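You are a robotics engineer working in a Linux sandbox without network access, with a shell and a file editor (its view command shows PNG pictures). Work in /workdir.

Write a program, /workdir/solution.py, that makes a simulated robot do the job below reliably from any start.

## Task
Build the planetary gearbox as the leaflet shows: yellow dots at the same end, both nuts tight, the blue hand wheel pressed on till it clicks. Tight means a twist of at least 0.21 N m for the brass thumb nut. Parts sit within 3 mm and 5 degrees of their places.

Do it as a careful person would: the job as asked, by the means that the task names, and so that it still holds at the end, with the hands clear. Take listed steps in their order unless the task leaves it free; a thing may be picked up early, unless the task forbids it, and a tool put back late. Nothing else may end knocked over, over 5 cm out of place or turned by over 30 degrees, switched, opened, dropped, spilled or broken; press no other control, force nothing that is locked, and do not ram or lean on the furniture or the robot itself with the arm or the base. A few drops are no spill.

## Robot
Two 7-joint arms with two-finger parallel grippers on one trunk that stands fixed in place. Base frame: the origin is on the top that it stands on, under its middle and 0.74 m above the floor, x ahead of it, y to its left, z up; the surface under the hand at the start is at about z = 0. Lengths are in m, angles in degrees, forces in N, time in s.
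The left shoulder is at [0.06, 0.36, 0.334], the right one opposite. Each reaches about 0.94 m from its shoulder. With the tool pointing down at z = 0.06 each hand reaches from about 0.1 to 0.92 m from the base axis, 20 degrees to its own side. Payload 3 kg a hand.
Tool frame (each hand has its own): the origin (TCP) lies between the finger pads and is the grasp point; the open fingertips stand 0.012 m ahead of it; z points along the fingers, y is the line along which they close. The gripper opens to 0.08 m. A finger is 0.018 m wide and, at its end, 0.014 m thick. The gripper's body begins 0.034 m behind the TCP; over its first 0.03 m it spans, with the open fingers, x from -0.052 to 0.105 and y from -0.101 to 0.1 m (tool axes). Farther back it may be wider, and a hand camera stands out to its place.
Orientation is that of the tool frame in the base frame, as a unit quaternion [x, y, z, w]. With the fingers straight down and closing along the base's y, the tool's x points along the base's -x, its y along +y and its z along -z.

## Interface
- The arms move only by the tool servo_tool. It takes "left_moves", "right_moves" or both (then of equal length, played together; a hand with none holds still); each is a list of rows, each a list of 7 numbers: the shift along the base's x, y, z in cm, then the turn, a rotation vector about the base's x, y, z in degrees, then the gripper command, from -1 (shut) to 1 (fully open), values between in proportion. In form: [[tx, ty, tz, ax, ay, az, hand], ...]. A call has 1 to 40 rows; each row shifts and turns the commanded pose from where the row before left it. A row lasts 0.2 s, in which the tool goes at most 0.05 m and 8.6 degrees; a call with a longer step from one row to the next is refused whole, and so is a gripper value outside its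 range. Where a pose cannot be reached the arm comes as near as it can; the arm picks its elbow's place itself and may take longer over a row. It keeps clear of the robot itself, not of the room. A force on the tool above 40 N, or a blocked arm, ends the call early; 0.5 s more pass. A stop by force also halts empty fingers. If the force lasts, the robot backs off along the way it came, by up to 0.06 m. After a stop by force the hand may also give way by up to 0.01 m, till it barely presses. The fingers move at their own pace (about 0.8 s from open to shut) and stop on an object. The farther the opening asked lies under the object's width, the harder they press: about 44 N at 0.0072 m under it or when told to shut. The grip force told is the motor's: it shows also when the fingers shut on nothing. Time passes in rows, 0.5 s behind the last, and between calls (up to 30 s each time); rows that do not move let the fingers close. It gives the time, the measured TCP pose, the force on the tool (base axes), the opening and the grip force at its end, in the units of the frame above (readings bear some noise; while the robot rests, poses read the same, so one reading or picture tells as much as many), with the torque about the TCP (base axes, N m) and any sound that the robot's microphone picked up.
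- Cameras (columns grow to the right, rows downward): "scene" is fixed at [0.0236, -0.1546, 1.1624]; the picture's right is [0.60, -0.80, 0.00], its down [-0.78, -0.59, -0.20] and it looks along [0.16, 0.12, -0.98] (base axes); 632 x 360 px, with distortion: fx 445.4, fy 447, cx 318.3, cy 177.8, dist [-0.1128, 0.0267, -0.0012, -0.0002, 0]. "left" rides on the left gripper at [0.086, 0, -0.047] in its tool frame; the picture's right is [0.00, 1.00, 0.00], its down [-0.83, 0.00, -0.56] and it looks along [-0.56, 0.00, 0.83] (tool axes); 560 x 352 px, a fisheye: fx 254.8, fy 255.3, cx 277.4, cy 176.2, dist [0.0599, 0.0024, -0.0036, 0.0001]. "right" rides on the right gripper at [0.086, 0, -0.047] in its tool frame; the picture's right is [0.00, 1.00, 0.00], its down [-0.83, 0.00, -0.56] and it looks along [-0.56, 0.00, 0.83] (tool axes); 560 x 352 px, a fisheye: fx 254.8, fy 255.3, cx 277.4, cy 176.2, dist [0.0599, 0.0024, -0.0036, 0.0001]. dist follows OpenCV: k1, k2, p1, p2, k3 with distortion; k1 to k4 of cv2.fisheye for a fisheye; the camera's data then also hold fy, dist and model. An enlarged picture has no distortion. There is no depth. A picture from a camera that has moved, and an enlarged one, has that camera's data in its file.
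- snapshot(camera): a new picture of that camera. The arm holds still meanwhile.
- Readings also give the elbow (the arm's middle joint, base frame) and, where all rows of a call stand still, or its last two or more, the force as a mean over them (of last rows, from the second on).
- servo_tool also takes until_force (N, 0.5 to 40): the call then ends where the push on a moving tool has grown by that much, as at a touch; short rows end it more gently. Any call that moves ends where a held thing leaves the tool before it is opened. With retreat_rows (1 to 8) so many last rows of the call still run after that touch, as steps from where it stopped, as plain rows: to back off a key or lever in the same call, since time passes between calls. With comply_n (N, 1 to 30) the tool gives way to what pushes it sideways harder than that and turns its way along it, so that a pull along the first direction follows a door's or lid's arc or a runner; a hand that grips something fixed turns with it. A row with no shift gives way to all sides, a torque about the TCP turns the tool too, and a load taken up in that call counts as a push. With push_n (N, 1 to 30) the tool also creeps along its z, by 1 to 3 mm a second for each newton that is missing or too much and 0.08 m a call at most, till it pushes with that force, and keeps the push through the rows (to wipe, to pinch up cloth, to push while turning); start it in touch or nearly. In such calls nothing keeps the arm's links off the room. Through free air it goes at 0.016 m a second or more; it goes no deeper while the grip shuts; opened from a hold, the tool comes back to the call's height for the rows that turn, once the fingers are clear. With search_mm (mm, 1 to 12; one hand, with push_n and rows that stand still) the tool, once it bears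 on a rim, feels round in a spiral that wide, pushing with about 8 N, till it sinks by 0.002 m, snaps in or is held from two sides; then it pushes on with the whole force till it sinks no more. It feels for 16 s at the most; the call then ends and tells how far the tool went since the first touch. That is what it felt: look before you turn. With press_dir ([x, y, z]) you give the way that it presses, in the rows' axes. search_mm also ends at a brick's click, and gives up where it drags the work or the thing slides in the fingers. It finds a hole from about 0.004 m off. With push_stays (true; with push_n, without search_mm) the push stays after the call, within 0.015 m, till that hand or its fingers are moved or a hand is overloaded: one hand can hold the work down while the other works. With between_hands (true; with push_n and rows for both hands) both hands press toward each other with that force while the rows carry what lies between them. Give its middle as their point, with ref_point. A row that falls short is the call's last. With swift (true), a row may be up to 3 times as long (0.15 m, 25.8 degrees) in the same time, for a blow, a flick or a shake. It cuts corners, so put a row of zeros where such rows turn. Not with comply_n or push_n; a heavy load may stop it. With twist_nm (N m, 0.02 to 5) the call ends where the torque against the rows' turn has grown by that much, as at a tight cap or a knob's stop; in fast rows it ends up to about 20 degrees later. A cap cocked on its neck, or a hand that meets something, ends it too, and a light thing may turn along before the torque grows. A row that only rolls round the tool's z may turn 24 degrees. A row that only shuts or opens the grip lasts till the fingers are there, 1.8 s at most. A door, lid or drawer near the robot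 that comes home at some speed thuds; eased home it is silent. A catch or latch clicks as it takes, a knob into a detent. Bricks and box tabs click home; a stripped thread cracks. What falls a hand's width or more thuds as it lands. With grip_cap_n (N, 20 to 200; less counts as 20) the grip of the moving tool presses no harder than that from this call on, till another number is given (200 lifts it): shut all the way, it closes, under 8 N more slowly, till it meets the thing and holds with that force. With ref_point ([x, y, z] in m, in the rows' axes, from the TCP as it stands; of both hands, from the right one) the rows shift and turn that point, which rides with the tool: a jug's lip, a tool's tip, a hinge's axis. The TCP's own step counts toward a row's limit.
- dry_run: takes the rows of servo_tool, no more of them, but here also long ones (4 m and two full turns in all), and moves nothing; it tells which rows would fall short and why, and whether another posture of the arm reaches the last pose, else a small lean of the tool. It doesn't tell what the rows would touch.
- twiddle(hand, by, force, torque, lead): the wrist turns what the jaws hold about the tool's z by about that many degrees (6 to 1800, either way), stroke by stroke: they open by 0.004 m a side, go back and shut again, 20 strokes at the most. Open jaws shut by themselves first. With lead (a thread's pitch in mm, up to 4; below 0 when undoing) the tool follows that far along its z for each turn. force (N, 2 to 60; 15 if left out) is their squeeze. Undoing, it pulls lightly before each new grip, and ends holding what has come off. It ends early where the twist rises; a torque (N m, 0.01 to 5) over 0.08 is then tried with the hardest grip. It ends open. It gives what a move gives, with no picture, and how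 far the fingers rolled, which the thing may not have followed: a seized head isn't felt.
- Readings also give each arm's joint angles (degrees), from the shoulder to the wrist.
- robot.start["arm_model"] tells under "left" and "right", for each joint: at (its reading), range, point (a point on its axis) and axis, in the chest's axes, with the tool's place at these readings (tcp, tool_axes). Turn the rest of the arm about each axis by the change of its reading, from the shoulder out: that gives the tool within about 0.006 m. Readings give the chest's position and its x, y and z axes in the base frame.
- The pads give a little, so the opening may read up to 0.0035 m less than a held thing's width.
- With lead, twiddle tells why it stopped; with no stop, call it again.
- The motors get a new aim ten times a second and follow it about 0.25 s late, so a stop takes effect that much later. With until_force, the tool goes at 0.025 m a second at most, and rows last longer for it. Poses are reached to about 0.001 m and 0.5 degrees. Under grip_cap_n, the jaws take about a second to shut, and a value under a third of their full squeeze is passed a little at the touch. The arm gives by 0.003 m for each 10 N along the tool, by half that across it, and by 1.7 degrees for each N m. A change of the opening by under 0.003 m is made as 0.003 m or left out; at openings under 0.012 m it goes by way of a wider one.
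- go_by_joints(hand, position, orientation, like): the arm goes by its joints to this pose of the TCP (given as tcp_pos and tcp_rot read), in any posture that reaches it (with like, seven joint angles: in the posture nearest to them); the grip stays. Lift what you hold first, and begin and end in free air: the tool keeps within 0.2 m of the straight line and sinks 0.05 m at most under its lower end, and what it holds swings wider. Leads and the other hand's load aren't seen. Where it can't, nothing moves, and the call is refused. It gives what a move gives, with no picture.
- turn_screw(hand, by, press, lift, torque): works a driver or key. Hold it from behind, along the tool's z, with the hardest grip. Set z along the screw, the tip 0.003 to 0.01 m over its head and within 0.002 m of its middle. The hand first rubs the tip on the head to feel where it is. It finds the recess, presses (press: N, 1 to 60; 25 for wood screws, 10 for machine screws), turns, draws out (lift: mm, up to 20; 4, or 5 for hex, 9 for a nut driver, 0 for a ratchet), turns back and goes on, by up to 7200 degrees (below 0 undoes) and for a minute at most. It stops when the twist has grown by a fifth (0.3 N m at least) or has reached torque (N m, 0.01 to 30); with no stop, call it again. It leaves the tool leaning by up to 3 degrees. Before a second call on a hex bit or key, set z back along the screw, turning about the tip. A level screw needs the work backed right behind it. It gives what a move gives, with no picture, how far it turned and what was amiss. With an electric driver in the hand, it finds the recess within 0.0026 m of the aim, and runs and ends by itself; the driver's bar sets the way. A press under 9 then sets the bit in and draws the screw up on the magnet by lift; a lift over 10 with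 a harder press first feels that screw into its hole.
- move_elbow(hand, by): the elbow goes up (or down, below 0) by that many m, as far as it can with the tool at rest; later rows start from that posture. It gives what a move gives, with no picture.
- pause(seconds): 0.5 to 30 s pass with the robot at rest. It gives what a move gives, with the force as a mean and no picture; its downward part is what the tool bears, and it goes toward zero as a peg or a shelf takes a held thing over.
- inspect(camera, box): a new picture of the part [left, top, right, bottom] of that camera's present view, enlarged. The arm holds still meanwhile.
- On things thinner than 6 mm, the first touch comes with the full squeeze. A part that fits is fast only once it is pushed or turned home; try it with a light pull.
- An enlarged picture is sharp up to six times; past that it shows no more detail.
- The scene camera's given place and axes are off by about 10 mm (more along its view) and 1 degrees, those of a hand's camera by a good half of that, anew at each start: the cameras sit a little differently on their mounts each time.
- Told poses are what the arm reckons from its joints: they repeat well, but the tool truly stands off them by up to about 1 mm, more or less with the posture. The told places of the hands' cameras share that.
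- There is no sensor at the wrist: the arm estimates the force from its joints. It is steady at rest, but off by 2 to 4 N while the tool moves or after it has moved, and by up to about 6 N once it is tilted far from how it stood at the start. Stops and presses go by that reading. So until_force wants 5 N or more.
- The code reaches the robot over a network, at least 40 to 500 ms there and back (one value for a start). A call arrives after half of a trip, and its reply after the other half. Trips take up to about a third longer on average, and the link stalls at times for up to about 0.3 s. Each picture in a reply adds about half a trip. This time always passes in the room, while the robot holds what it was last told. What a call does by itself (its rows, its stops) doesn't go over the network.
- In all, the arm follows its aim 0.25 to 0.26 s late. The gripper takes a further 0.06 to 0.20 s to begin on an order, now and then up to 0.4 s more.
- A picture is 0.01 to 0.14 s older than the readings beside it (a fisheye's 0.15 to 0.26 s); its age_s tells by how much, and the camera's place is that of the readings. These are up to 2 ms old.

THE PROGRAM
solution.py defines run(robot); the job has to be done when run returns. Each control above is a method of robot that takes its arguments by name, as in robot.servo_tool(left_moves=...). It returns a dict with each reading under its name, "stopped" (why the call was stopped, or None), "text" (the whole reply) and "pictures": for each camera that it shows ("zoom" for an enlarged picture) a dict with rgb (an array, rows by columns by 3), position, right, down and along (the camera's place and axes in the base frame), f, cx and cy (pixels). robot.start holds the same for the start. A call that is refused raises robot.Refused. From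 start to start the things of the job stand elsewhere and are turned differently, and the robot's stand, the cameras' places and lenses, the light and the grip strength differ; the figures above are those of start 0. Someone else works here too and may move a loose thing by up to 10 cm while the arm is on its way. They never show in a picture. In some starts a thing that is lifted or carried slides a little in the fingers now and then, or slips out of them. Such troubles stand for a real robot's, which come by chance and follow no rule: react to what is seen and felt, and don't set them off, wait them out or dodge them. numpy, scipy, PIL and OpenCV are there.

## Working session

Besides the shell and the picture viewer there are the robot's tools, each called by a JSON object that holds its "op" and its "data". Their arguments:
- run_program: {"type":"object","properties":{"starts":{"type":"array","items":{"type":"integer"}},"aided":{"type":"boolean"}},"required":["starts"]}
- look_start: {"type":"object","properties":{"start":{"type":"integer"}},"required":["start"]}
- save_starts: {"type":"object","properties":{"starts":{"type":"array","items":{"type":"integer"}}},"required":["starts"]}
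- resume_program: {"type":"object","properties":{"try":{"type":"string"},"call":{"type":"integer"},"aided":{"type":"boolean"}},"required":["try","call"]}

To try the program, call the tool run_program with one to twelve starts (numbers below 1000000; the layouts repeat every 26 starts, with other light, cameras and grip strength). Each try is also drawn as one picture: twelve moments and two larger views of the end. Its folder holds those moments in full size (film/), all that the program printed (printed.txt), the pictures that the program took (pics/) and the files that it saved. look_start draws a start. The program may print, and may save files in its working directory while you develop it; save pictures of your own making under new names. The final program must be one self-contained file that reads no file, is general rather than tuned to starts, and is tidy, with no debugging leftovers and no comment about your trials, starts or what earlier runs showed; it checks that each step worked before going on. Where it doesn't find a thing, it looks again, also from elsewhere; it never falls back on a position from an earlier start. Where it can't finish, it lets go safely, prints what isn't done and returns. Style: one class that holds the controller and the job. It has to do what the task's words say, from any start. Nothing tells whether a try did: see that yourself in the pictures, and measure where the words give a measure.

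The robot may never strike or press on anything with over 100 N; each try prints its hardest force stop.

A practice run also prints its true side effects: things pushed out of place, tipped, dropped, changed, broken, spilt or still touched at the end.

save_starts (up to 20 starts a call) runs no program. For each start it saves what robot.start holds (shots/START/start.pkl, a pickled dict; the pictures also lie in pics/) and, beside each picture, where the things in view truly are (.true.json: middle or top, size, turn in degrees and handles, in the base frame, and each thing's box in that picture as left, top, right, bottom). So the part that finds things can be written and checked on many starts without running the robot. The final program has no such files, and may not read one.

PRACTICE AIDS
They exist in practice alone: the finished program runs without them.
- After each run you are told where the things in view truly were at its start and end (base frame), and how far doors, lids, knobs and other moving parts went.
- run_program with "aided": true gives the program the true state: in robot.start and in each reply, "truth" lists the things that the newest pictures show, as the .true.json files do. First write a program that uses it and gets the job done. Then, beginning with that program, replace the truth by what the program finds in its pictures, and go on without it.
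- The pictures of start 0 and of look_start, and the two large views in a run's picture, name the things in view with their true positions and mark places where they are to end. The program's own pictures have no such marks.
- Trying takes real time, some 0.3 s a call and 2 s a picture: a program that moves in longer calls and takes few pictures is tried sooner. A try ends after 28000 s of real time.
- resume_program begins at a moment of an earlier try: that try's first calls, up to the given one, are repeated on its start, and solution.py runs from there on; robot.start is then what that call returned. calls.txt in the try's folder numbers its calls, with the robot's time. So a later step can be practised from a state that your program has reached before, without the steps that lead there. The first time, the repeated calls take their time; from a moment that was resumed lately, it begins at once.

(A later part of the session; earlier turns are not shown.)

```bash
cd /workdir && cat src/b_motion.py; cat dev/job.py; cat dev/dbg.py
```

```text
Stuck = RuntimeError


class GearboxBuilder:
    """The controller of both arms, and the job."""

    def __init__(self, robot):
        self.robot = robot
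        self.now = robot.start
        self.random = np.random.default_rng(0)
        self.arms = {hand: self.arm_of(hand) for hand in HANDS}
        self.loose = []      # parts seen on the table
        self.fitted = []     # (kind, pose on the base) of what is built
        self.base = None
        self.seen, self.bare = np.zeros((2, *MAP_SHAPE), bool)
        self.clutter = None  # distances to whatever is neither table nor a part
        self.views = []      # the wide views of the table
        self.last_seen = []  # where a part went missing
        self.refused = []    # (hand, posture) that did not work for the present step
        self.known_seats = {}
        self.regrips = 0     # how often the present step's part was gripped anew after it slid
        self.wall_x, self.wall_y = 0.70, -0.52

    def note(self, *words):
        pass

    # ------------------------------------------------------------ kinematics

    def arm_of(self, hand):
        """Link lengths, camera and state of one arm."""
        model = self.now['arm_model'][hand]
        points = np.array(model['point'] + [model['tcp']]) + self.now['chest position']
        axes, signs, links = np.eye(3), [], []
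        for i, name in enumerate(JOINT_AXES):
            signs.append(np.sign(axes[:, 'xyz'.index(name)] @ model['axis'][i]))
            axes = axes @ turn(name, signs[i] * model['at'][i])
            links.append(axes.T @ (points[i + 1] - points[i]))
        lens = self.now['pictures'][hand]
        offset = (lens['position'] - self.now[hand + '_tcp_pos']) @ self.camera_axes(lens) @ CAMERA_TURN.T
        return SimpleNamespace(
            shoulder=points[0], signs=np.array(signs), links=np.array(links), limits=np.array(model['range']),
            tool=axes.T @ np.array(model['tool_axes']).T, lens=lens, told_mount=frame(offset, CAMERA_TURN),
            mount=frame(offset, CAMERA_TURN), aim=self.tool(hand), opening=0.08, load=None, pivot=np.zeros(3))

    def tool(self, hand):
        return frame(self.now[hand + '_tcp_pos'], Rotation.from_quat(self.now[hand + '_tcp_rot']).as_matrix())

    def joints(self, hand):
        return np.array(self.now[hand + '_joint angles'])

    def link_poses(self, hand, joints):
        """Poses of the seven links and the tool, for rows of joint angles."""
        arm = self.arms[hand]
        angles = np.atleast_2d(joints) * arm.signs
        axes, point, poses = np.eye(3), arm.shoulder, []
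        for i, name in enumerate(JOINT_AXES):
            axes = axes @ turn(name, angles[:, i])
            poses.append(frame(point, axes))
            point = point + axes @ arm.links[i]
        return np.stack(poses + [frame(point, axes @ arm.tool)], 1)

    def solutions(self, hand, pose):
        """All postures that reach a tool pose, for a fine sweep of the last joint."""
        arm = self.arms[hand]
        upper, fore = arm.links[1] + arm.links[2], arm.links[3] + arm.links[4]
        roll = np.arange(*arm.limits[6], 2.0) * arm.signs[6]
        flange = pose[:3, :3] @ arm.tool.T
        wrist = flange @ turn('z', -roll)
        span = pose[:3, 3] - flange @ arm.links[6] - wrist @ arm.links[5] - arm.shoulder
        a, b = length(upper), length(fore)
        with np.errstate(invalid='ignore', divide='ignore'):
            elbow = np.degrees(np.arccos((length(span) ** 2 - a * a - b * b) / (2 * a * b))
                               + np.arctan2(upper[0], upper[2]) - np.arctan2(fore[0], fore[2]))
            bend = turn('y', elbow)
            own, span, pin = unit(upper + bend @ fore), unit(span), wrist[:, :, 1]
            along, slant = (bend[:, :, 2] * own).sum(1), (pin * span).sum(1)
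            across = pin - slant[:, None] * span
            swing = np.arccos(-along * slant / (np.sqrt(1 - along ** 2) * length(across)))[:, None]
            own_side, across, found = unit(bend[:, :, 2] - along[:, None] * own), unit(across), []
            for way in (1, -1):
                side = np.cos(swing) * across + way * np.sin(swing) * np.cross(span, across)
                top = (np.stack([span, side, np.cross(span, side)], 2)
                       @ np.stack([own, own_side, np.cross(own, own_side)], 1))
                rest = transposed(top @ bend) @ wrist
                for flip in (1, -1):
                    found.append(np.c_[np.degrees(np.c_[
                        np.arctan2(flip * top[:, 1, 2], flip * top[:, 0, 2]), flip * np.arccos(top[:, 2, 2]),
                        np.arctan2(flip * top[:, 2, 1], -flip * top[:, 2, 0]), np.radians(elbow),
                        np.arctan2(-rest[:, 0, 1], rest[:, 1, 1]), np.arctan2(-rest[:, 2, 0], rest[:, 2, 2])]), roll])
            middle = arm.limits.mean(1)
            joints = (np.concatenate(found) * arm.signs - middle + 180) % 360 - 180 + middle
            return joints[self.limit_room(hand, joints) > 1.5]

    def limit_room(self, hand, joints):
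        limits = self.arms[hand].limits
        return np.minimum(joints - limits[:, 0], limits[:, 1] - joints).min(-1)

    def rates(self, hand, joints):
        """How the tool shifts and turns (0.3 m to the radian) with each joint, for rows of joint angles."""
        poses = self.link_poses(hand, joints)
        axes = np.stack([poses[:, i, :3, 'xyz'.index(name)] for i, name in enumerate(JOINT_AXES)], 1)
        return np.concatenate([np.cross(axes, poses[:, 7:, :3, 3] - poses[:, :7, :3, 3]), 0.3 * axes], 2)

    def agility(self, hand, joints):
        """How far postures are from one in which the tool cannot move some way."""
        rates = self.rates(hand, joints)
        return np.sqrt(np.abs(np.linalg.eigvalsh(transposed(rates) @ rates)[:, 0]))

    def follow(self, hand, joints, pose):
        """The posture near another that reaches a pose close by; the last joint takes what it can."""
        ease = np.array([1, 1, 1, 1, 1, 1, 10]) * self.arms[hand].signs
        for _ in range(3):
            tool = self.link_poses(hand, joints)[0, 7]
            miss = np.r_[(pose - tool)[:3, 3], 0.3 * tool[:3, :3] @ difference(tool, pose)[3:]]
            joints = joints + np.abs(ease) * np.degrees(np.linalg.pinv(self.rates(hand, joints)[0].T * ease) @ miss)
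        return joints

    def usable(self, hand, joints):
        """Which postures are sound and unlike those that were refused."""
        joints = np.atleast_2d(joints)
        good = (joints[:, 5] < 140) & (joints[:, 3] > 32) & (self.agility(hand, joints) > 0.05)
        for side, bad in self.refused:
            good &= (side != hand) | (length(joints - bad) > 25)
        return good

    # ------------------------------------------------------------ clearance

    @staticmethod
    def other(hand):
        return HANDS[1 - HANDS.index(hand)]

    @staticmethod
    def hand_points(opening):
        finger = FINGER_POINTS + [0, opening / 2, 0]
        return np.concatenate([BODY_POINTS, finger, finger * [1, -1, 1]])

    @staticmethod
    def columns_of(kind, pose):
        """The columns of a part that stands at a pose."""
        columns = PARTS[kind].columns
        feet = carry(pose, columns[:, [0, 1, 3]])
        return np.c_[feet[:, :2], columns[:, 2], feet[:, 2], feet[:, 2] + columns[:, 4] - columns[:, 3]]

    def columns(self, without=None):
        """The columns of all known parts."""
        things = [(part.kind, part.pose) for part in self.loose if part is not without]
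        if self.base is not None:
            things += [('base', self.base)] + [(kind, self.base @ seat) for kind, seat in self.fitted]
        return np.concatenate([np.empty((0, 5))] + [self.columns_of(*thing) for thing in things])

    def ball_centres(self, poses):
        links = poses[:, ARM_LINKS]
        return np.einsum('nkij,kj->nki', links[..., :3, :3], ARM_BALLS[:, 1:4]) + links[..., :3, 3]

    def robot_balls(self, hand, other_joints=None):
        """Balls that cover what this hand's arm must keep off: mast, feet and the other arm."""
        other = self.other(hand)
        poses = self.link_poses(other, self.joints(other) if other_joints is None else other_joints)
        gripper = carry(poses[0, 7], np.array([[0, -0.06, -0.03], [0, 0, -0.03], [0, 0.06, -0.03], [0.07, 0, -0.06]]))
        feet = [FOOT_BALLS + [*self.arms[side].shoulder[:2], 0, 0] for side in HANDS]
        return np.concatenate([MAST_BALLS, np.c_[self.ball_centres(poses)[0], ARM_BALLS[:, 4]],
                               np.c_[gripper, np.full(4, 0.055)], *feet])

    @staticmethod
    def ball_gap(points, radii, balls):
        """Least gap between balls and each row of points."""
        flat = points.reshape(-1, 3)
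        reach = balls[:, 3:] + np.max(radii) + 0.06
        balls = balls[((balls[:, :3] > flat.min(0) - reach) & (balls[:, :3] < flat.max(0) + reach)).all(1)]
        if not len(balls):
            return np.full(len(points), 0.06)
        return ((cdist(flat, balls[:, :3]) - balls[:, 3]).min(1).reshape(points.shape[:2]) - radii).min(1)

    @staticmethod
    def column_gap(points, radii, columns):
        """Least gap between columns, taken as reaching down to the table, and each row of points."""
        flat = points.reshape(-1, 3)
        reach = np.max(radii) + 0.06
        low, high = flat.min(0) - reach, flat.max(0) + reach
        columns = columns[((columns[:, :2] + columns[:, 2:3] > low[:2]) & (columns[:, :2] - columns[:, 2:3] < high[:2])).all(1)
                          & (columns[:, 4] > low[2])]
        if not len(columns):
            return np.full(len(points), 0.06)
        beside, above = cdist(flat[:, :2], columns[:, :2]) - columns[:, 2], flat[:, 2:] - columns[:, 4]
        gap = np.where((beside > 0) & (above > 0), np.hypot(beside, above), np.maximum(beside, above))
        return (gap.min(1).reshape(points.shape[:2]) - radii).min(1)

    def foot_gap(self, points, radii):
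        """Least gap between each row of points and the room that the robot keeps round the feet of its arms."""
        return self.column_gap(points, radii, np.array([[*arm.shoulder[:2], 0.098, 0, 0.155] for arm in self.arms.values()]))

    def robot_gap(self, hand, points, radii, other_joints=None):
        """Least gap between each row of points and the rest of the robot, less the room that it keeps round itself."""
        balls = self.robot_balls(hand, other_joints)
        balls[len(MAST_BALLS):, 3] += 0.01
        return np.minimum(self.ball_gap(points, radii, balls), self.foot_gap(points, radii))

    def room_gap(self, points, radii):
        """Least gap between the walls or the clutter on the table and each row of points."""
        x, y, z = np.moveaxis(points, -1, 0)
        gap = np.minimum(np.minimum(self.wall_x - x, x + 0.45), y - self.wall_y)
        if self.clutter is None:
            near = np.minimum(z - 0.12, np.maximum((z - LEAFLET_SLOPE * (x - 0.485)) / 2, z - 0.3))
        else:
            cells = (points.reshape(-1, 3) - [*MAP_CORNER, 0]).T / (2 * MAP_CELL)
            near = ndimage.map_coordinates(self.clutter, cells, order=1, mode='nearest').reshape(z.shape)
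            near += np.maximum(np.maximum(z - 0.4, -x), 0)
        return (np.minimum(gap, near) - radii).min(1)

    def hand_gap(self, hand, poses, opening, columns, other_joints=None):
        """Gaps of the gripper at some poses: to the parts, and to the room and the robot."""
        points = carry(poses, self.hand_points(opening))
        table = points[:, :len(BODY_POINTS), 2].min(1)
        robot = self.robot_gap(hand, points, 0, other_joints)
        return np.minimum(self.column_gap(points, 0, columns), table), np.minimum(self.room_gap(points, 0), robot)

    def arm_gap(self, hand, joints, other_joints=None):
        """Gap of the arm's links to the room, the parts and the rest of the robot."""
        centres, radii = self.ball_centres(self.link_poses(hand, joints)), ARM_BALLS[:, 4]
        moving, outer, inner = ARM_LINKS > 1, ARM_LINKS > 3, ARM_LINKS < 2
        own = length(centres[:, outer, None] - centres[:, None, inner]) - radii[outer, None] - radii[inner]
        return np.min([self.room_gap(centres[:, moving], radii[moving]), own.min((1, 2)) - 0.018,
                       self.robot_gap(hand, centres[:, moving], radii[moving], other_joints),
                       self.column_gap(centres[:, outer], radii[outer], self.columns()) + 0.02,
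                       (centres[..., 2] - radii).min(1) - 0.02], 0)

    def travel_gap(self, hand, joints):
        """Gap of the whole arm and its load in free air."""
        arm = self.arms[hand]
        tools = self.link_poses(hand, joints)[:, 7]
        points = self.hand_points(arm.opening)[::3]
        if arm.load:
            columns = PARTS[arm.load.kind].columns
            rim = columns[:, None, :3] * [1, 1, 0] + columns[:, None, 2:3] * heading(np.arange(0, 360, 30))
            points = np.r_[points, carry(arm.load.pose, rim.reshape(-1, 3))]
        points = carry(tools, points)
        return np.min([self.arm_gap(hand, joints), self.room_gap(points, 0), points[..., 2].min(1) - 0.05,
                       self.robot_gap(hand, points, 0),
                       self.column_gap(points, 0, self.columns())], 0)

    # ------------------------------------------------------------ planning

    def posture(self, hand, poses, other_joints=None):
        """The best (cost, joints) at the first pose from which the arm can follow the others, or None."""
        first = trail = cost = None
        for pose in poses:
            joints = self.solutions(hand, pose)
            joints = joints[self.usable(hand, joints)]
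            if len(joints):
                gap = self.arm_gap(hand, joints, other_joints)
                joints, gap = joints[gap > 0.008], gap[gap > 0.008]
            if not len(joints):
                return None
            strain = (np.clip(1 - self.limit_room(hand, joints) / 20, 0, 1) ** 2
                      + 2 * np.clip(1 - gap / 0.04, 0, 1) ** 2 + np.clip(1 - joints[:, 3] / 70, 0, 1)
                      + 3 * np.clip(1 - self.agility(hand, joints) / 0.1, 0, 1) ** 2 + 4 * (np.abs(joints[:, 4]) > 110))
            if first is None:
                first, trail = joints, joints
                cost = (strain + length(joints[:, [0, 2, 4]] * [0.3, 1, 1]) / 150
                        + length(joints - self.joints(hand)) / 500)
                continue
            steps = cdist(trail, joints)
            nearest, fits = steps.argmin(1), steps.min(1) < 40
            if not fits.any():
                return None
            first, trail, cost = first[fits], joints[nearest][fits], (cost + strain[nearest] / len(poses))[fits]
        return cost.min(), first[cost.argmin()]

    def way_is_free(self, hand, a, b):
        count = int(np.abs(b - a).max() / 2.5) + 3
        gap = self.travel_gap(hand, np.linspace(a, b, count))
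        tips = self.link_poses(hand, np.linspace(a, b, count))[:, 7, :3, 3]
        straight = length(np.cross(tips - tips[0], unit(tips[-1] - tips[0]))).max() < 0.17
        wanted = np.minimum(0.02, np.minimum(gap[0] + 0.15 * length(tips - tips[0]),
                                             gap[-1] + 0.15 * length(tips - tips[-1])) - 0.004)
        return (gap > wanted).all() and straight and tips[:, 2].min() > tips[[0, -1], 2].min() - 0.04

    def route(self, hand, goal, direct=True):
        """Postures that lead to the goal through free air, or None."""
        start = self.joints(hand)
        if direct and self.way_is_free(hand, start, goal):
            return [goal]
        from_start, to_goal = [[start]], [[goal]]
        for attempt in range(160):
            spread = min(attempt / 60, 1.0)
            ends = [side[self.random.integers(len(side))][-1] for side in (from_start, to_goal)]
            share = 0.5 + spread * self.random.uniform(-0.5, 0.5)
            via = ends[0] + share * (ends[1] - ends[0]) + spread * self.random.normal(0, 20, 7) * (attempt % 2)
            if not attempt % 2:
                tips = self.link_poses(hand, [*ends, via])[:, 7]
                place = tips[0, :3, 3] + share * (tips[1, :3, 3] - tips[0, :3, 3]) + spread * self.random.normal(0, 0.08, 3)
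                place[2] = tips[:2, 2, 3].min() + 0.02 + 0.3 * spread * self.random.random()
                options = self.solutions(hand, frame(place, tips[2, :3, :3]))
                if not len(options):
                    continue
                via = options[length(options - via).argmin()]
            if self.limit_room(hand, via) < 3 or not self.usable(hand, via)[0] or self.travel_gap(hand, via)[0] < 0.02:
                continue
            links = []
            for side in (from_start, to_goal):
                nearest = sorted(side, key=lambda way: length(way[-1] - via) + 60 * len(way))[:2]
                way = next((way for way in nearest if self.way_is_free(hand, way[-1], via)), None)
                if way:
                    links.append(way + [via])
                    side.append(links[-1])
            if len(links) == 2:
                return links[0][1:] + links[1][-2::-1]
        return None

    # ------------------------------------------------------------ moving

    def take_reply(self, hand, reply):
        """Keeps a move's readings, and tells why it was stopped, if it was."""
        self.now = reply
        if reply['stopped']:
            self.arms[hand].aim = self.tool(hand)
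        return reply['stopped']

    def go_by_route(self, hand, goal):
        """Takes the arm by its joints to a posture, and tells whether it got there."""
        for attempt in range(3):
            route = self.route(hand, goal, direct=attempt == 0)
            if route is None:
                break
            try:
                for joints in route:
                    pose = self.link_poses(hand, joints)[0, 7]
                    reply = self.robot.go_by_joints(
                        hand=hand, position=pose[:3, 3].tolist(), like=joints.tolist(),
                        orientation=Rotation.from_matrix(pose[:3, :3]).as_quat().tolist())
                    self.arms[hand].aim = pose
                    if self.take_reply(hand, reply):
                        self.refused.append((hand, joints))
                        return False
                return True
            except self.robot.Refused:
                self.refused.append((hand, joints))
        return False

    def travel(self, hand, goal):
        """Takes the arm through free air to a posture, and tells whether it got there.

        Close to the foot of an arm, the last of the way goes straight down.
        """
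        if np.abs(goal - self.joints(hand)).max() < 0.5:
            return True
        pose, points = self.link_poses(hand, goal)[0, 7], self.hand_points(0.08)
        above, rise = goal, 0.0
        while self.foot_gap(carry(raised(pose, rise)[None], points), 0)[0] < 0.012:
            rise += 0.02
            above = self.follow(hand, above, raised(pose, rise))
        there = self.limit_room(hand, above) > 1 and self.go_by_route(hand, above)
        if there and rise:
            there = self.can_reach(hand, pose) and not self.move(hand, pose, 0.1, rest=1)
        if not there:
            self.refused.append((hand, goal))
        return there

    def can_reach(self, hand, pose):
        """Asks the robot whether the tool can go straight to a pose from the present posture."""
        reply = self.robot.dry_run(**{hand + '_moves': self.rows(hand, pose, 0.1)})
        if 'fall short' in reply['text']:
            self.refused.append((hand, self.joints(hand)))
        return 'fall short' not in reply['text']

    def rows(self, hand, pose, speed=0.15):
        """Rows that take the commanded pose straight to another."""
        arm = self.arms[hand]
        shift = pose[:3, 3] - arm.aim[:3, 3]
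        twist = Rotation.from_matrix(pose[:3, :3] @ arm.aim[:3, :3].T).as_rotvec(degrees=True)
        count = int(np.clip(np.ceil(max(length(shift) / (0.2 * speed), length(twist) / 8)), 1, 36))
        return [[*(100 * shift / count).tolist(), *(twist / count).tolist(), arm.opening / 0.04 - 1]] * count

    def still(self, hand, count):
        return [[0] * 6 + [self.arms[hand].opening / 0.04 - 1]] * count

    def servo(self, hand, rows, **options):
        """Plays rows, and tells why they were stopped, if they were."""
        arm = self.arms[hand]
        for row in rows:
            arm.aim = frame(arm.aim[:3, 3] + np.array(row[:3]) / 100,
                            Rotation.from_rotvec(row[3:6], degrees=True).as_matrix() @ arm.aim[:3, :3])
        return self.take_reply(hand, self.robot.servo_tool(**{hand + '_moves': rows}, **options))

    def move(self, hand, pose, speed=0.15, rest=0, **options):
        return self.servo(hand, self.rows(hand, pose, speed) + self.still(hand, rest), **options)

    def park(self, hand):
        return np.abs(self.joints(hand) - PARKED).max() < 8 or self.travel(hand, PARKED)

import sys; sys.path.insert(0,'/workdir/dev')
from dbg import *
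def survey(b):
    b.park('right'); b.park('left')
    b.find_base()
    for hand in ('right','left'):
        b.calibrate(hand); b.note('base',b.base[:3,3]*1000,yaw_of(b.base))
    b.find_parts(); b.note(b.missing(),b.wall_y)
    b.save('s0')
def steps(b,last=19):
    for i in range(len(b.fitted),last):
        b.build(STEPS[i]); b.save(f's{i+1}')
import sys,time,pickle,os; sys.path.insert(0,'/workdir/dev')
from gb import *
np.set_printoptions(precision=2,suppress=True,linewidth=200)
class Counting:
    def __init__(s,r,n=0): s._r=r; s.n=n; s.start=r.start; s.Refused=r.Refused
    def __getattr__(s,k):
        f=getattr(s._r,k)
        def g(*a,**kw):
            try: r=f(*a,**kw)
            except s.Refused as e:
                print('REFUSED',k,np.round(kw.get('like',[]),0),str(e)[:200],file=s.log,flush=True); raise
            s.n+=1; s.last=r
            return r
        return g
STATE=('last_seen','arms','loose','fitted','base','seen','bare','wall_y','wall_x')
class D(GearboxBuilder):
    quiet=False
    def __init__(s,robot,state=None):
        S=pickle.load(open(state,'rb')) if state else None
        r=Counting(robot,S['n'] if S else 0)
        if S: r.start=S['start']
        super().__init__(r); s.first=r.start; s.log=r.log=open('log.txt','w'); s.t0=time.time()
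        if S:
            for k in S['keys']: setattr(s,k,S['keys'][k])
            s.now=robot.start; s.map_clutter()
            for a in s.arms.values(): a.__dict__.setdefault('pivot',np.zeros(3))
    def note(s,*w):
        t=' '.join(str(np.round(x,2) if isinstance(x,(float,np.floating)) else x) for x in w)
        if time.time()-s.t0>getattr(s,'limit',3300) and not getattr(s,'over',0): s.over=1; raise Stuck('dev time limit')
        print(f"[{s.robot.n} {s.now['time_s']:.0f}s {time.time()-s.t0:.0f}r]",t,file=s.log,flush=True)
    def save(s,name):
        first={k:v for k,v in s.first.items() if k!='truth'}
        pickle.dump(dict(n=s.robot.n,start=first,keys={k:getattr(s,k) for k in STATE}),open(name+'.pkl','wb')); s.note('saved',name,round(time.time()-s.t0))
    def survey(s):
        if s.base is None: super().survey(); s.note('survey',s.missing(),s.wall_y,s.base[:2,3]*1000,yaw_of(s.base)); s.save('s0')
    def build(s,step):
        i=[k for k,x in enumerate(STEPS) if x is step][0]
        if i<len(s.fitted): return
        if i>=getattr(s,'last',99): raise Stuck('dev stop')
        super().build(step); s.save(f's{i+1}')
    def look(s,*a,**k):
        v=super().look(*a,**k); v.n=s.robot.n; v.fits=[]; pass
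        pickle.dump(dict(vars(v),rgb=v.rgb.astype(np.uint8),mount=s.arms[v.hand].mount),open(f'view{v.n:03d}.pkl','wb'))
        return v
    def refine(s,view,kind,pose,spread,prior=None,blockers=(),**k):
        f=super().refine(view,kind,pose,spread,prior,blockers,**k)
        view.fits=[x for x in view.fits if x[0]!=kind]+[(kind,f.pose,blockers)]
        im=np.ascontiguousarray(np.clip(view.rgb*min(2.5,200/np.percentile(view.rgb,97)),0,255).astype(np.uint8)[...,::-1])
        for kd,p,bl in view.fits:
            for q in s.project(view,carry(p,s.visible_edges(view,kd,p,bl)[:,:3])): cv2.circle(im,tuple((q*16).round().astype(int).tolist()),14,(255,0,255) if kd=='base' else (0,255,0),-1,cv2.LINE_AA,4)
        cv2.putText(im,str(view.n),(4,22),0,.8,(255,255,255),2)
        cv2.imwrite(f'fit{view.n:03d}.jpg',im)
        return f
    def take_reply(s,hand,reply):
        if reply['stopped']: s.note('  stop:',reply['stopped'][:95])
        for k in reply:
            if 'sound' in k or 'hear' in k: s.note('  SOUND',k,reply[k])
        T=reply.get('truth') or []; T=T['things'] if isinstance(T,dict) else T
        known=s.__dict__.setdefault('known',[])
        for t in T:
            c=np.array(t.get('centre',[9,9,9]))
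            if c[0]>5 or min(np.hypot(*(c[:2]-np.array(reply[h+'_tcp_pos'][:2]))) for h in HANDS)<.02 and c[2]>.035: continue
            if s.base is not None and np.hypot(*(c[:2]-s.base[:2,3]))<.08 and 'base' not in t['name']: continue
            if not any(n==t['name'] and length(c-p)<.006 for n,p in known):
                known.append((t['name'],c))
                if s.robot.n>14 and getattr(s,'watch',0): s.note('  TRUTH new',t['name'],c*1000,t.get('size'),'tcp',np.array(reply[hand+'_tcp_pos'])*1000)
        s.watch=1
        return super().take_reply(hand,reply)
    def things(s):
        T=s.now.get('truth') or []; return T['things'] if isinstance(T,dict) else T
    def measure_load(s,hand):
        load=s.arms[hand].load; held=s.tool(hand)@load.pose
        for t in s.things():
            c=np.array(t.get('centre',[9,9,9]))
            if load.kind in t['name'] and length(c-held[:3,3])<.06: s.note('  true load',(c-held[:3,3])@s.tool(hand)[:3,:3]*1000,np.array(t.get('size'))*1000,{k:v for k,v in t.items() if k not in('name','centre','size','box','handles')})
        return super().measure_load(hand)
```

```bash
cd /workdir && cat src/c_vision.py src/e_plan.py
```

```text
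    # ------------------------------------------------------------ pictures

    @staticmethod
    def camera_axes(picture):
        return np.c_[picture['right'], picture['down'], picture['along']]

    def pixels(self, hand, tool, points):
        """Where points lie in the whole (fisheye) picture of a hand's camera."""
        lens = self.arms[hand].lens
        seen = carry(inverse(tool @ self.arms[hand].mount), points)
        off = np.arctan2(length(seen[..., :2]), seen[..., 2])
        off = off * np.polyval([*lens['dist'][3::-1], 1], np.minimum(off, 1.4) ** 2)
        return off[..., None] * unit(seen[..., :2]) * [lens['f'], lens['fy']] + [lens['cx'], lens['cy']]

    def look(self, hand, centre, radius):
        """An enlarged picture of a ball of space."""
        arm, tool = self.arms[hand], self.tool(hand)
        size = np.array(arm.lens['rgb'].shape[1::-1])
        middle = self.pixels(hand, tool, np.array([centre]))[0]
        half = np.clip(arm.lens['f'] * np.arctan2(radius, length((tool @ arm.mount)[:3, 3] - centre)), 40, 150)
        middle = np.clip(middle, [half + 30, half], size - [half + 30, half])
        reply = self.robot.inspect(camera=hand, box=[int(v) for v in (*(middle - half), *(middle + half))])
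        picture = reply['pictures']['zoom']
        tool = frame(self.tool(hand)[:3, 3], self.camera_axes(picture) @ CAMERA_TURN.T)
        return SimpleNamespace(hand=hand, tool=tool, rgb=picture['rgb'].astype(np.float32), f=picture['f'],
                               centre=np.array([picture['cx'], picture['cy']]), opening=self.now[hand + '_width'],
                               joints={side: self.joints(side) for side in HANDS})

    def camera(self, view):
        return view.tool @ self.arms[view.hand].mount

    def project(self, view, points):
        seen = carry(inverse(self.camera(view)), points)
        return view.f * seen[..., :2] / np.maximum(seen[..., 2:], 0.01) + view.centre

    def on_level(self, view, pixel, z):
        """The point at height z that a pixel shows."""
        camera = self.camera(view)
        ray = camera[:3, :3] @ [*((pixel - view.centre) / view.f), 1]
        return camera[:3, 3] + ray * (z - camera[2, 3]) / min(ray[2], -0.05)

    def scale(self, view, point):
        """Pixels to the metre at a point."""
        return view.f / max(carry(inverse(self.camera(view)), point[None])[0, 2], 0.02)

    @staticmethod
    def sample(image, pixels, outside=0.0):
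        pixels = pixels.astype(np.float32)
        return cv2.remap(image, pixels[..., 0], pixels[..., 1], cv2.INTER_LINEAR, borderValue=[outside] * 4)

    @staticmethod
    def slopes(image, blur):
        """Edge directions as doubled angles, of length one at a clear edge and zero on plain ground."""
        smooth = cv2.GaussianBlur(image, (0, 0), blur)
        u, v = cv2.Sobel(smooth, -1, 1, 0), cv2.Sobel(smooth, -1, 0, 1)
        uu, vv, uv = (u * u).sum(2), (v * v).sum(2), (u * v).sum(2)
        floor = 8 * np.nanmedian((uu + vv)[::3, ::3]) + 20
        return np.nan_to_num(np.dstack([uu - vv, 2 * uv]) / (uu + vv + floor)[..., None])

    def from_above(self, view, z, corner, cell, cells):
        """The picture laid onto the level z, with x along its rows; NaN where it shows nothing."""
        grid = lattice(corner[0] + cell * np.arange(cells[0]), corner[1] + cell * np.arange(cells[1]), [z])
        middle = self.on_level(view, np.array(view.rgb.shape[1::-1]) / 2, z)
        smooth = cv2.GaussianBlur(view.rgb, (0, 0), max(0.4 * cell * self.scale(view, middle), 0.3))
        return self.sample(smooth, self.project(view, grid).reshape(*cells, 2), np.nan)

    # ------------------------------------------------------------ fitting shapes

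    def visible_edges(self, view, kind, pose, blockers=()):
        """The edge samples of a part that this view can show."""
        edges, eye = PARTS[kind].edges, self.camera(view)[:3, 3]
        points = carry(pose, edges[:, :3])
        rays = eye - points
        facing = (np.cross(edges[:, 3:6], [0, 0, 1]) @ pose[:3, :3].T * rays).sum(1)
        pixels = self.project(view, points)
        keep = ((edges[:, 6] * facing >= 0) & (pixels > 4).all(1)
                & (pixels < np.array(view.rgb.shape[1::-1]) - 5).all(1))
        tips = carry(view.tool, np.array([[0, s * (view.opening / 2 + y), z] for s in (-1, 1)
                                          for y, z in ((0.009, 0.003), (0.016, -0.015))]))
        fingers = np.c_[tips[:, :2], np.full(4, 0.0105), tips[:, 2] - 0.01, tips[:, 2] + 0.01]
        own = self.columns_of(kind, pose) + [0, 0, -0.0008, 0.0005, -0.0005]
        for x, y, radius, foot, top in np.concatenate([own[own[:, 4] > own[:, 3] + 0.012], fingers, *blockers]):
            enter, leave = [np.clip((z - points[:, 2]) / rays[:, 2], 0, 1) for z in (foot, top)]
            away = [x, y] - points[:, :2]
            nearest = np.clip((away * rays[:, :2]).sum(1) / (length(rays[:, :2]) ** 2 + 1e-12), enter, leave)
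            keep &= (leave <= enter) | (length(away - nearest[:, None] * rays[:, :2]) > radius)
        return edges[keep]

    def outline(self, view, edges, pose):
        """Pixels and normals of edge samples."""
        pixels = self.project(view, carry(pose, edges[:, :3]))
        along = unit(self.project(view, carry(pose, edges[:, :3] + 1e-4 * edges[:, 3:6])) - pixels)
        return pixels, along[:, ::-1] * [1, -1]

    def search(self, view, kind, guesses, reach, grain, blockers=()):
        """Slides each guess over the picture by up to reach, and gives the pose whose edges fit best."""
        middle = carry(guesses[0], PARTS[kind].edges[:, :3]).mean(0)
        scale = self.scale(view, middle)
        step = max(grain * scale, 1.0)
        slopes = self.slopes(view.rgb, step)
        shifts = lattice(*[step * np.arange(-int(reach * scale / step), int(reach * scale / step) + 1)] * 2)
        best, found = -1.0, guesses[0]
        for guess in guesses:
            edges = self.visible_edges(view, kind, guess, blockers)
            if len(edges) < 12:
                continue
            pixels, normals = self.outline(view, edges, guess)
            doubled = np.c_[normals[:, 0] ** 2 - normals[:, 1] ** 2, 2 * normals.prod(1)]
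            scores = (self.sample(slopes, shifts[:, None] + pixels) * doubled).sum((1, 2)) / (len(edges) + 20)
            if scores.max() > best:
                middle = carry(guess, edges[:, :3]).mean(0)
                target = self.on_level(view, self.project(view, middle[None])[0] + shifts[scores.argmax()], middle[2])
                best, found = scores.max(), shifted(guess, target - middle)
        return found

    def edge_offsets(self, view, pixels, normals, width):
        """How far along each normal the nearest clear edge lies, and how clear it is."""
        steps = np.arange(-width - 1.5, width + 1.6, 0.5)
        points = pixels[:, None] + steps[:, None] * normals[:, None]
        along = normals[:, None, ::-1] * [1, -1]
        profile = np.mean([self.sample(view.rgb, points + k * along) for k in (-3, -1.5, 0, 1.5, 3)], 0)
        slope, steps = length(profile[:, 3:] - profile[:, :-3]), (steps[3:] + steps[:-3]) / 2
        peaks = (slope[:, 1:-1] >= slope[:, :-2]) & (slope[:, 1:-1] > slope[:, 2:])
        best = (peaks * slope[:, 1:-1] * np.exp(-(steps[1:-1] / width) ** 2)).argmax(1)
        rows = np.arange(len(pixels))
        before, peak, after = (slope[rows, best + k] for k in range(3))
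        offsets = steps[best + 1] + np.clip(0.25 * (before - after) / np.minimum(before - 2 * peak + after, -1e-6), -0.5, 0.5)
        noise = np.median(length(view.rgb[::4, 2::4][:, :-1] - view.rgb[::4, ::4][:, :-1])) * 0.45 + 0.5
        return offsets, np.clip(peak / noise / 3 - 0.5, 0, 1) * peaks[rows, best]

    def refine(self, view, kind, pose, spread, prior=None, blockers=(), width=1.5 * MM):
        """Fits a pose to the picture's edges.

        spread tells how far (m and degrees, on the part's axes) it may lie from the prior.
        Gives the pose, the share of the edges that were found and the weight matrix of the fit.
        """
        prior = pose if prior is None else prior
        stiffness = np.diag(1 / np.r_[spread[:3], np.radians(spread[3:])] ** 2)
        fit = SimpleNamespace(kind=kind, pose=pose, support=0.0, weight=np.zeros((6, 6)))
        scale = self.scale(view, carry(pose, PARTS[kind].edges[:, :3]).mean(0))
        fine = max(1.5, 0.3 * MM * scale)
        for reach in np.geomspace(max(width * scale, fine), fine, 5):
            edges = self.visible_edges(view, kind, fit.pose, blockers)
            if len(edges) < 12:
                return fit
            pixels, normals = self.outline(view, edges, fit.pose)
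            offsets, clear = self.edge_offsets(view, pixels, normals, reach)
            slopes = np.stack([((self.project(view, carry(nudged(fit.pose, step), edges[:, :3])) - pixels)
                                * normals).sum(1) / 1e-5 for step in 1e-5 * np.eye(6)], 1)
            step, strayed = np.zeros(6), difference(prior, fit.pose)
            for _ in range(4):
                misses = (offsets - slopes @ step) / (reach / 2)
                weights = clear / (1 + misses ** 2) ** 2 / reach ** 2
                fit.weight = slopes.T @ (weights[:, None] * slopes)
                step = np.linalg.solve(fit.weight + stiffness, slopes.T @ (weights * offsets) - stiffness @ strayed)
            fit.pose = nudged(fit.pose, step)
            fit.support = np.mean(clear * (np.abs(misses) < 1.8))
        return fit


    # ------------------------------------------------------------ choosing grips

    @staticmethod
    def is_round(kind):
        return not PARTS[kind].mark[1][0]

    def grips(self, kind, lean):
        """Tool poses on a part's own axes; a leaning tool keeps its fingertips as high, and over the part's middle."""
        slant, yaws = np.radians(lean), np.arange(0, 360, 10.0)
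        height = PARTS[kind].grip[1] + 12 * (np.cos(slant) - 1) + 9 * abs(np.sin(slant))
        ahead = max(15 * np.sin(slant) - 10 * np.cos(slant), 0.0)
        poses = pointing_down((ahead * heading(yaws) + [0, 0, height]) * MM, yaws, lean)
        if self.is_round(kind):
            return poses
        fingers = carry(poses, self.hand_points(PARTS[kind].grip[0] * MM))
        clear = self.column_gap(fingers, 0, np.array(BRIDGE_COLUMNS) * MM) > 1.5 * MM
        return poses[clear & (np.abs(np.sin(np.radians(yaws))) < (0.65 if lean else 0.77))]

    @staticmethod
    def wide_opening(kind):
        return min(0.08, (PARTS[kind].grip[0] + 16) * MM)

    @staticmethod
    def slack_opening(kind):
        return (PARTS[kind].grip[0] + 6) * MM

    def stations(self, hand, tools, opening, columns, rise, slide=0.0):
        """Of some tool poses, those that the arm can go down to from above, or to within slide."""
        stop, (parts, room) = np.zeros(len(tools)), self.hand_gap(hand, tools, opening, columns, PARKED)
        for height in np.arange(2 * MM, slide + MM, 2 * MM):
            blocked = parts < 2 * MM
            if blocked.any():
                stop[blocked] = height
                parts[blocked] = self.hand_gap(hand, raised(tools[blocked], height), opening, columns, PARKED)[0]
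        room = np.minimum(room, self.hand_gap(hand, raised(tools, rise), opening, columns, PARKED)[1])
        found = {}
        for k in np.flatnonzero((parts > 1.2 * MM) & (room > 3 * MM)):
            best = self.posture(hand, [raised(tools[k], rise), raised(tools[k], stop[k])], PARKED)
            if best:
                tight = 2 * max(0, 1 - parts[k] / 0.012) ** 2 + 3 * max(0, 1 - room[k] / 0.025) ** 2
                found[k] = SimpleNamespace(cost=best[0] + tight + stop[k] / 0.02, joints=best[1], tool=tools[k], stop=stop[k])
        return found

    def table_stations(self, hand, part, grips):
        return self.stations(hand, part.pose @ grips, self.wide_opening(part.kind), self.columns(without=part), OVER_TABLE)

    def seat_stations(self, hand, step, grips):
        return self.stations(hand, self.base @ step.seat @ grips, self.slack_opening(step.kind), self.columns(),
                             OVER_POSTS - step.seat[2, 3], step.slide)

    def screwing_station(self, step):
        """The hand and the station with most room to turn a nut, upright wherever that can be."""
        options = []
        for lean in LEANS:
            grips = self.grips(step.kind, lean)
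            for hand in HANDS:
                found = self.seat_stations(hand, step, grips)
                for k, station in found.items():
                    room = sum(np.cumprod([(k + way * n) % len(grips) in found for n in range(1, 12)]).sum() for way in (1, -1))
                    station.hand, station.grip, station.room = hand, grips[k], room
                    options += [(station.cost + 80 / room + abs(lean) / 5, station)] if room >= 2 else []
            if min([cost for cost, _ in options] + [np.inf]) < 10 + abs(lean) / 5:
                break
        if not options:
            raise Stuck('no hand has room to turn a nut')
        return min(options, key=lambda option: option[0])[1]

    def seats(self, hand, step, lean):
        """The stations at a step's seat for one hand and lean, kept till the next plan is made."""
        if (hand, lean) not in self.known_seats:
            self.known_seats[hand, lean] = self.seat_stations(hand, step, self.grips(step.kind, lean))
            for station in self.known_seats[hand, lean].values():
                station.cost += (lean / 15) ** 2
        return self.known_seats[hand, lean]

    def easiest_seat(self, step):
        """About the least that a station at a step's seat costs."""
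        least = np.inf
        for lean in LEANS:
            for hand in HANDS:
                if least > 3 + (lean / 15) ** 2:
                    least = min([least] + [station.cost for station in self.seats(hand, step, lean).values()])
        return least

    def plan(self, parts, step):
        """The best way to take up one of some parts: for its seat, or to set it down in a better place first."""
        options, detour = [], max(self.easiest_seat(step), 3) + DETOUR
        for lean in LEANS:
            grips = self.grips(step.kind, lean)
            for part, hand in [(part, hand) for part in parts for hand in self.hands_for(part.pose[:3, 3])]:
                for k, pick in self.table_stations(hand, part, grips).items():
                    onward = min([put.cost + length(pick.joints - put.joints) / 400
                                  for n, put in self.seats(hand, step, lean).items()
                                  if n == k or self.is_round(step.kind)] + [detour])
                    options.append(SimpleNamespace(cost=pick.cost + onward + abs(lean) / 30, part=part, hand=hand,
                                                   grip=grips[k], joints=pick.joints, detour=onward == detour))
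                if min([option.cost for option in options] + [np.inf]) < detour - DETOUR + 1 + abs(lean) / 10:
                    return min(options, key=lambda option: option.cost)
        return min(options, key=lambda option: option.cost, default=None)

    def hemmed_in(self, part):
        """Whether no hand will get at a loose part once the steps before its own are done."""
        turn = max(k for k, step in enumerate(STEPS) if step.kind == part.kind)
        present = self.fitted, self.loose
        self.fitted = [(step.kind, step.seat) for step in STEPS[:turn]]
        self.loose = [other for other in self.loose if other.kind in [step.kind for step in STEPS[turn + 1:]]]
        free = any(self.table_stations(hand, part, self.grips(part.kind, lean))
                   for lean in LEANS for hand in self.hands_for(part.pose[:3, 3]))
        self.fitted, self.loose = present
        return not free

    def holds(self, load):
        """The tool poses on the axes of a held part, for each way that the part may be turned."""
        return upright([0, 0, 0], np.arange(0, 360, 10.0 if self.is_round(load.kind) else 360.0)) @ inverse(load.pose)

    def resting_place(self, hand, step):
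        """A station over free table for the held part, from where it can be taken to its seat, or None."""
        load, options, self.known_seats = self.arms[hand].load, [], {}
        size = PARTS[load.kind].radius
        places = lattice(np.arange(0.16, 0.45, 0.03), np.arange(-0.6, 0.3, 0.03), [0.02])
        free = np.minimum(self.column_gap(places[:, None] * [1, 1, 0], 0, self.columns()) - size,
                          self.robot_gap(hand, places[:, None], 0, PARKED) - size)
        unknown = ndimage.binary_opening(~self.bare & ~self.explained(0.018), iterations=3)
        open_table = MAP_CELL * ndimage.distance_transform_edt(~unknown)
        free = np.minimum(free, open_table[tuple(((places[:, :2] - MAP_CORNER) / MAP_CELL).astype(int).T)] - size)
        handy = length(places[:, :2] - [0.36, -0.1]) - 8 * np.minimum(free, 0.04)
        handy[free < 0.012] = np.inf
        enough = max(self.easiest_seat(step), 3) + 4
        for attempt in range(14):
            if np.isinf(handy.min()) or min([cost for cost, _ in options] + [np.inf]) < enough:
                break
            place = places[handy.argmin()] * [1, 1, 0]
            handy[length(places - place) < 0.05] += 0.3
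            for yaw in (0,) if self.is_round(load.kind) else (0, 90, 180, 270):
                part = SimpleNamespace(kind=load.kind, pose=upright(place, yaw))
                downs = self.table_stations(hand, part, self.holds(load))
                onward = self.plan([part], step) if downs else None
                if onward and not onward.detour:
                    down = min(downs.values(), key=lambda station: station.cost)
                    down.part = part
                    options.append((down.cost + onward.cost, down))
        return min(options, key=lambda option: option[0], default=(0, None))[1]
```

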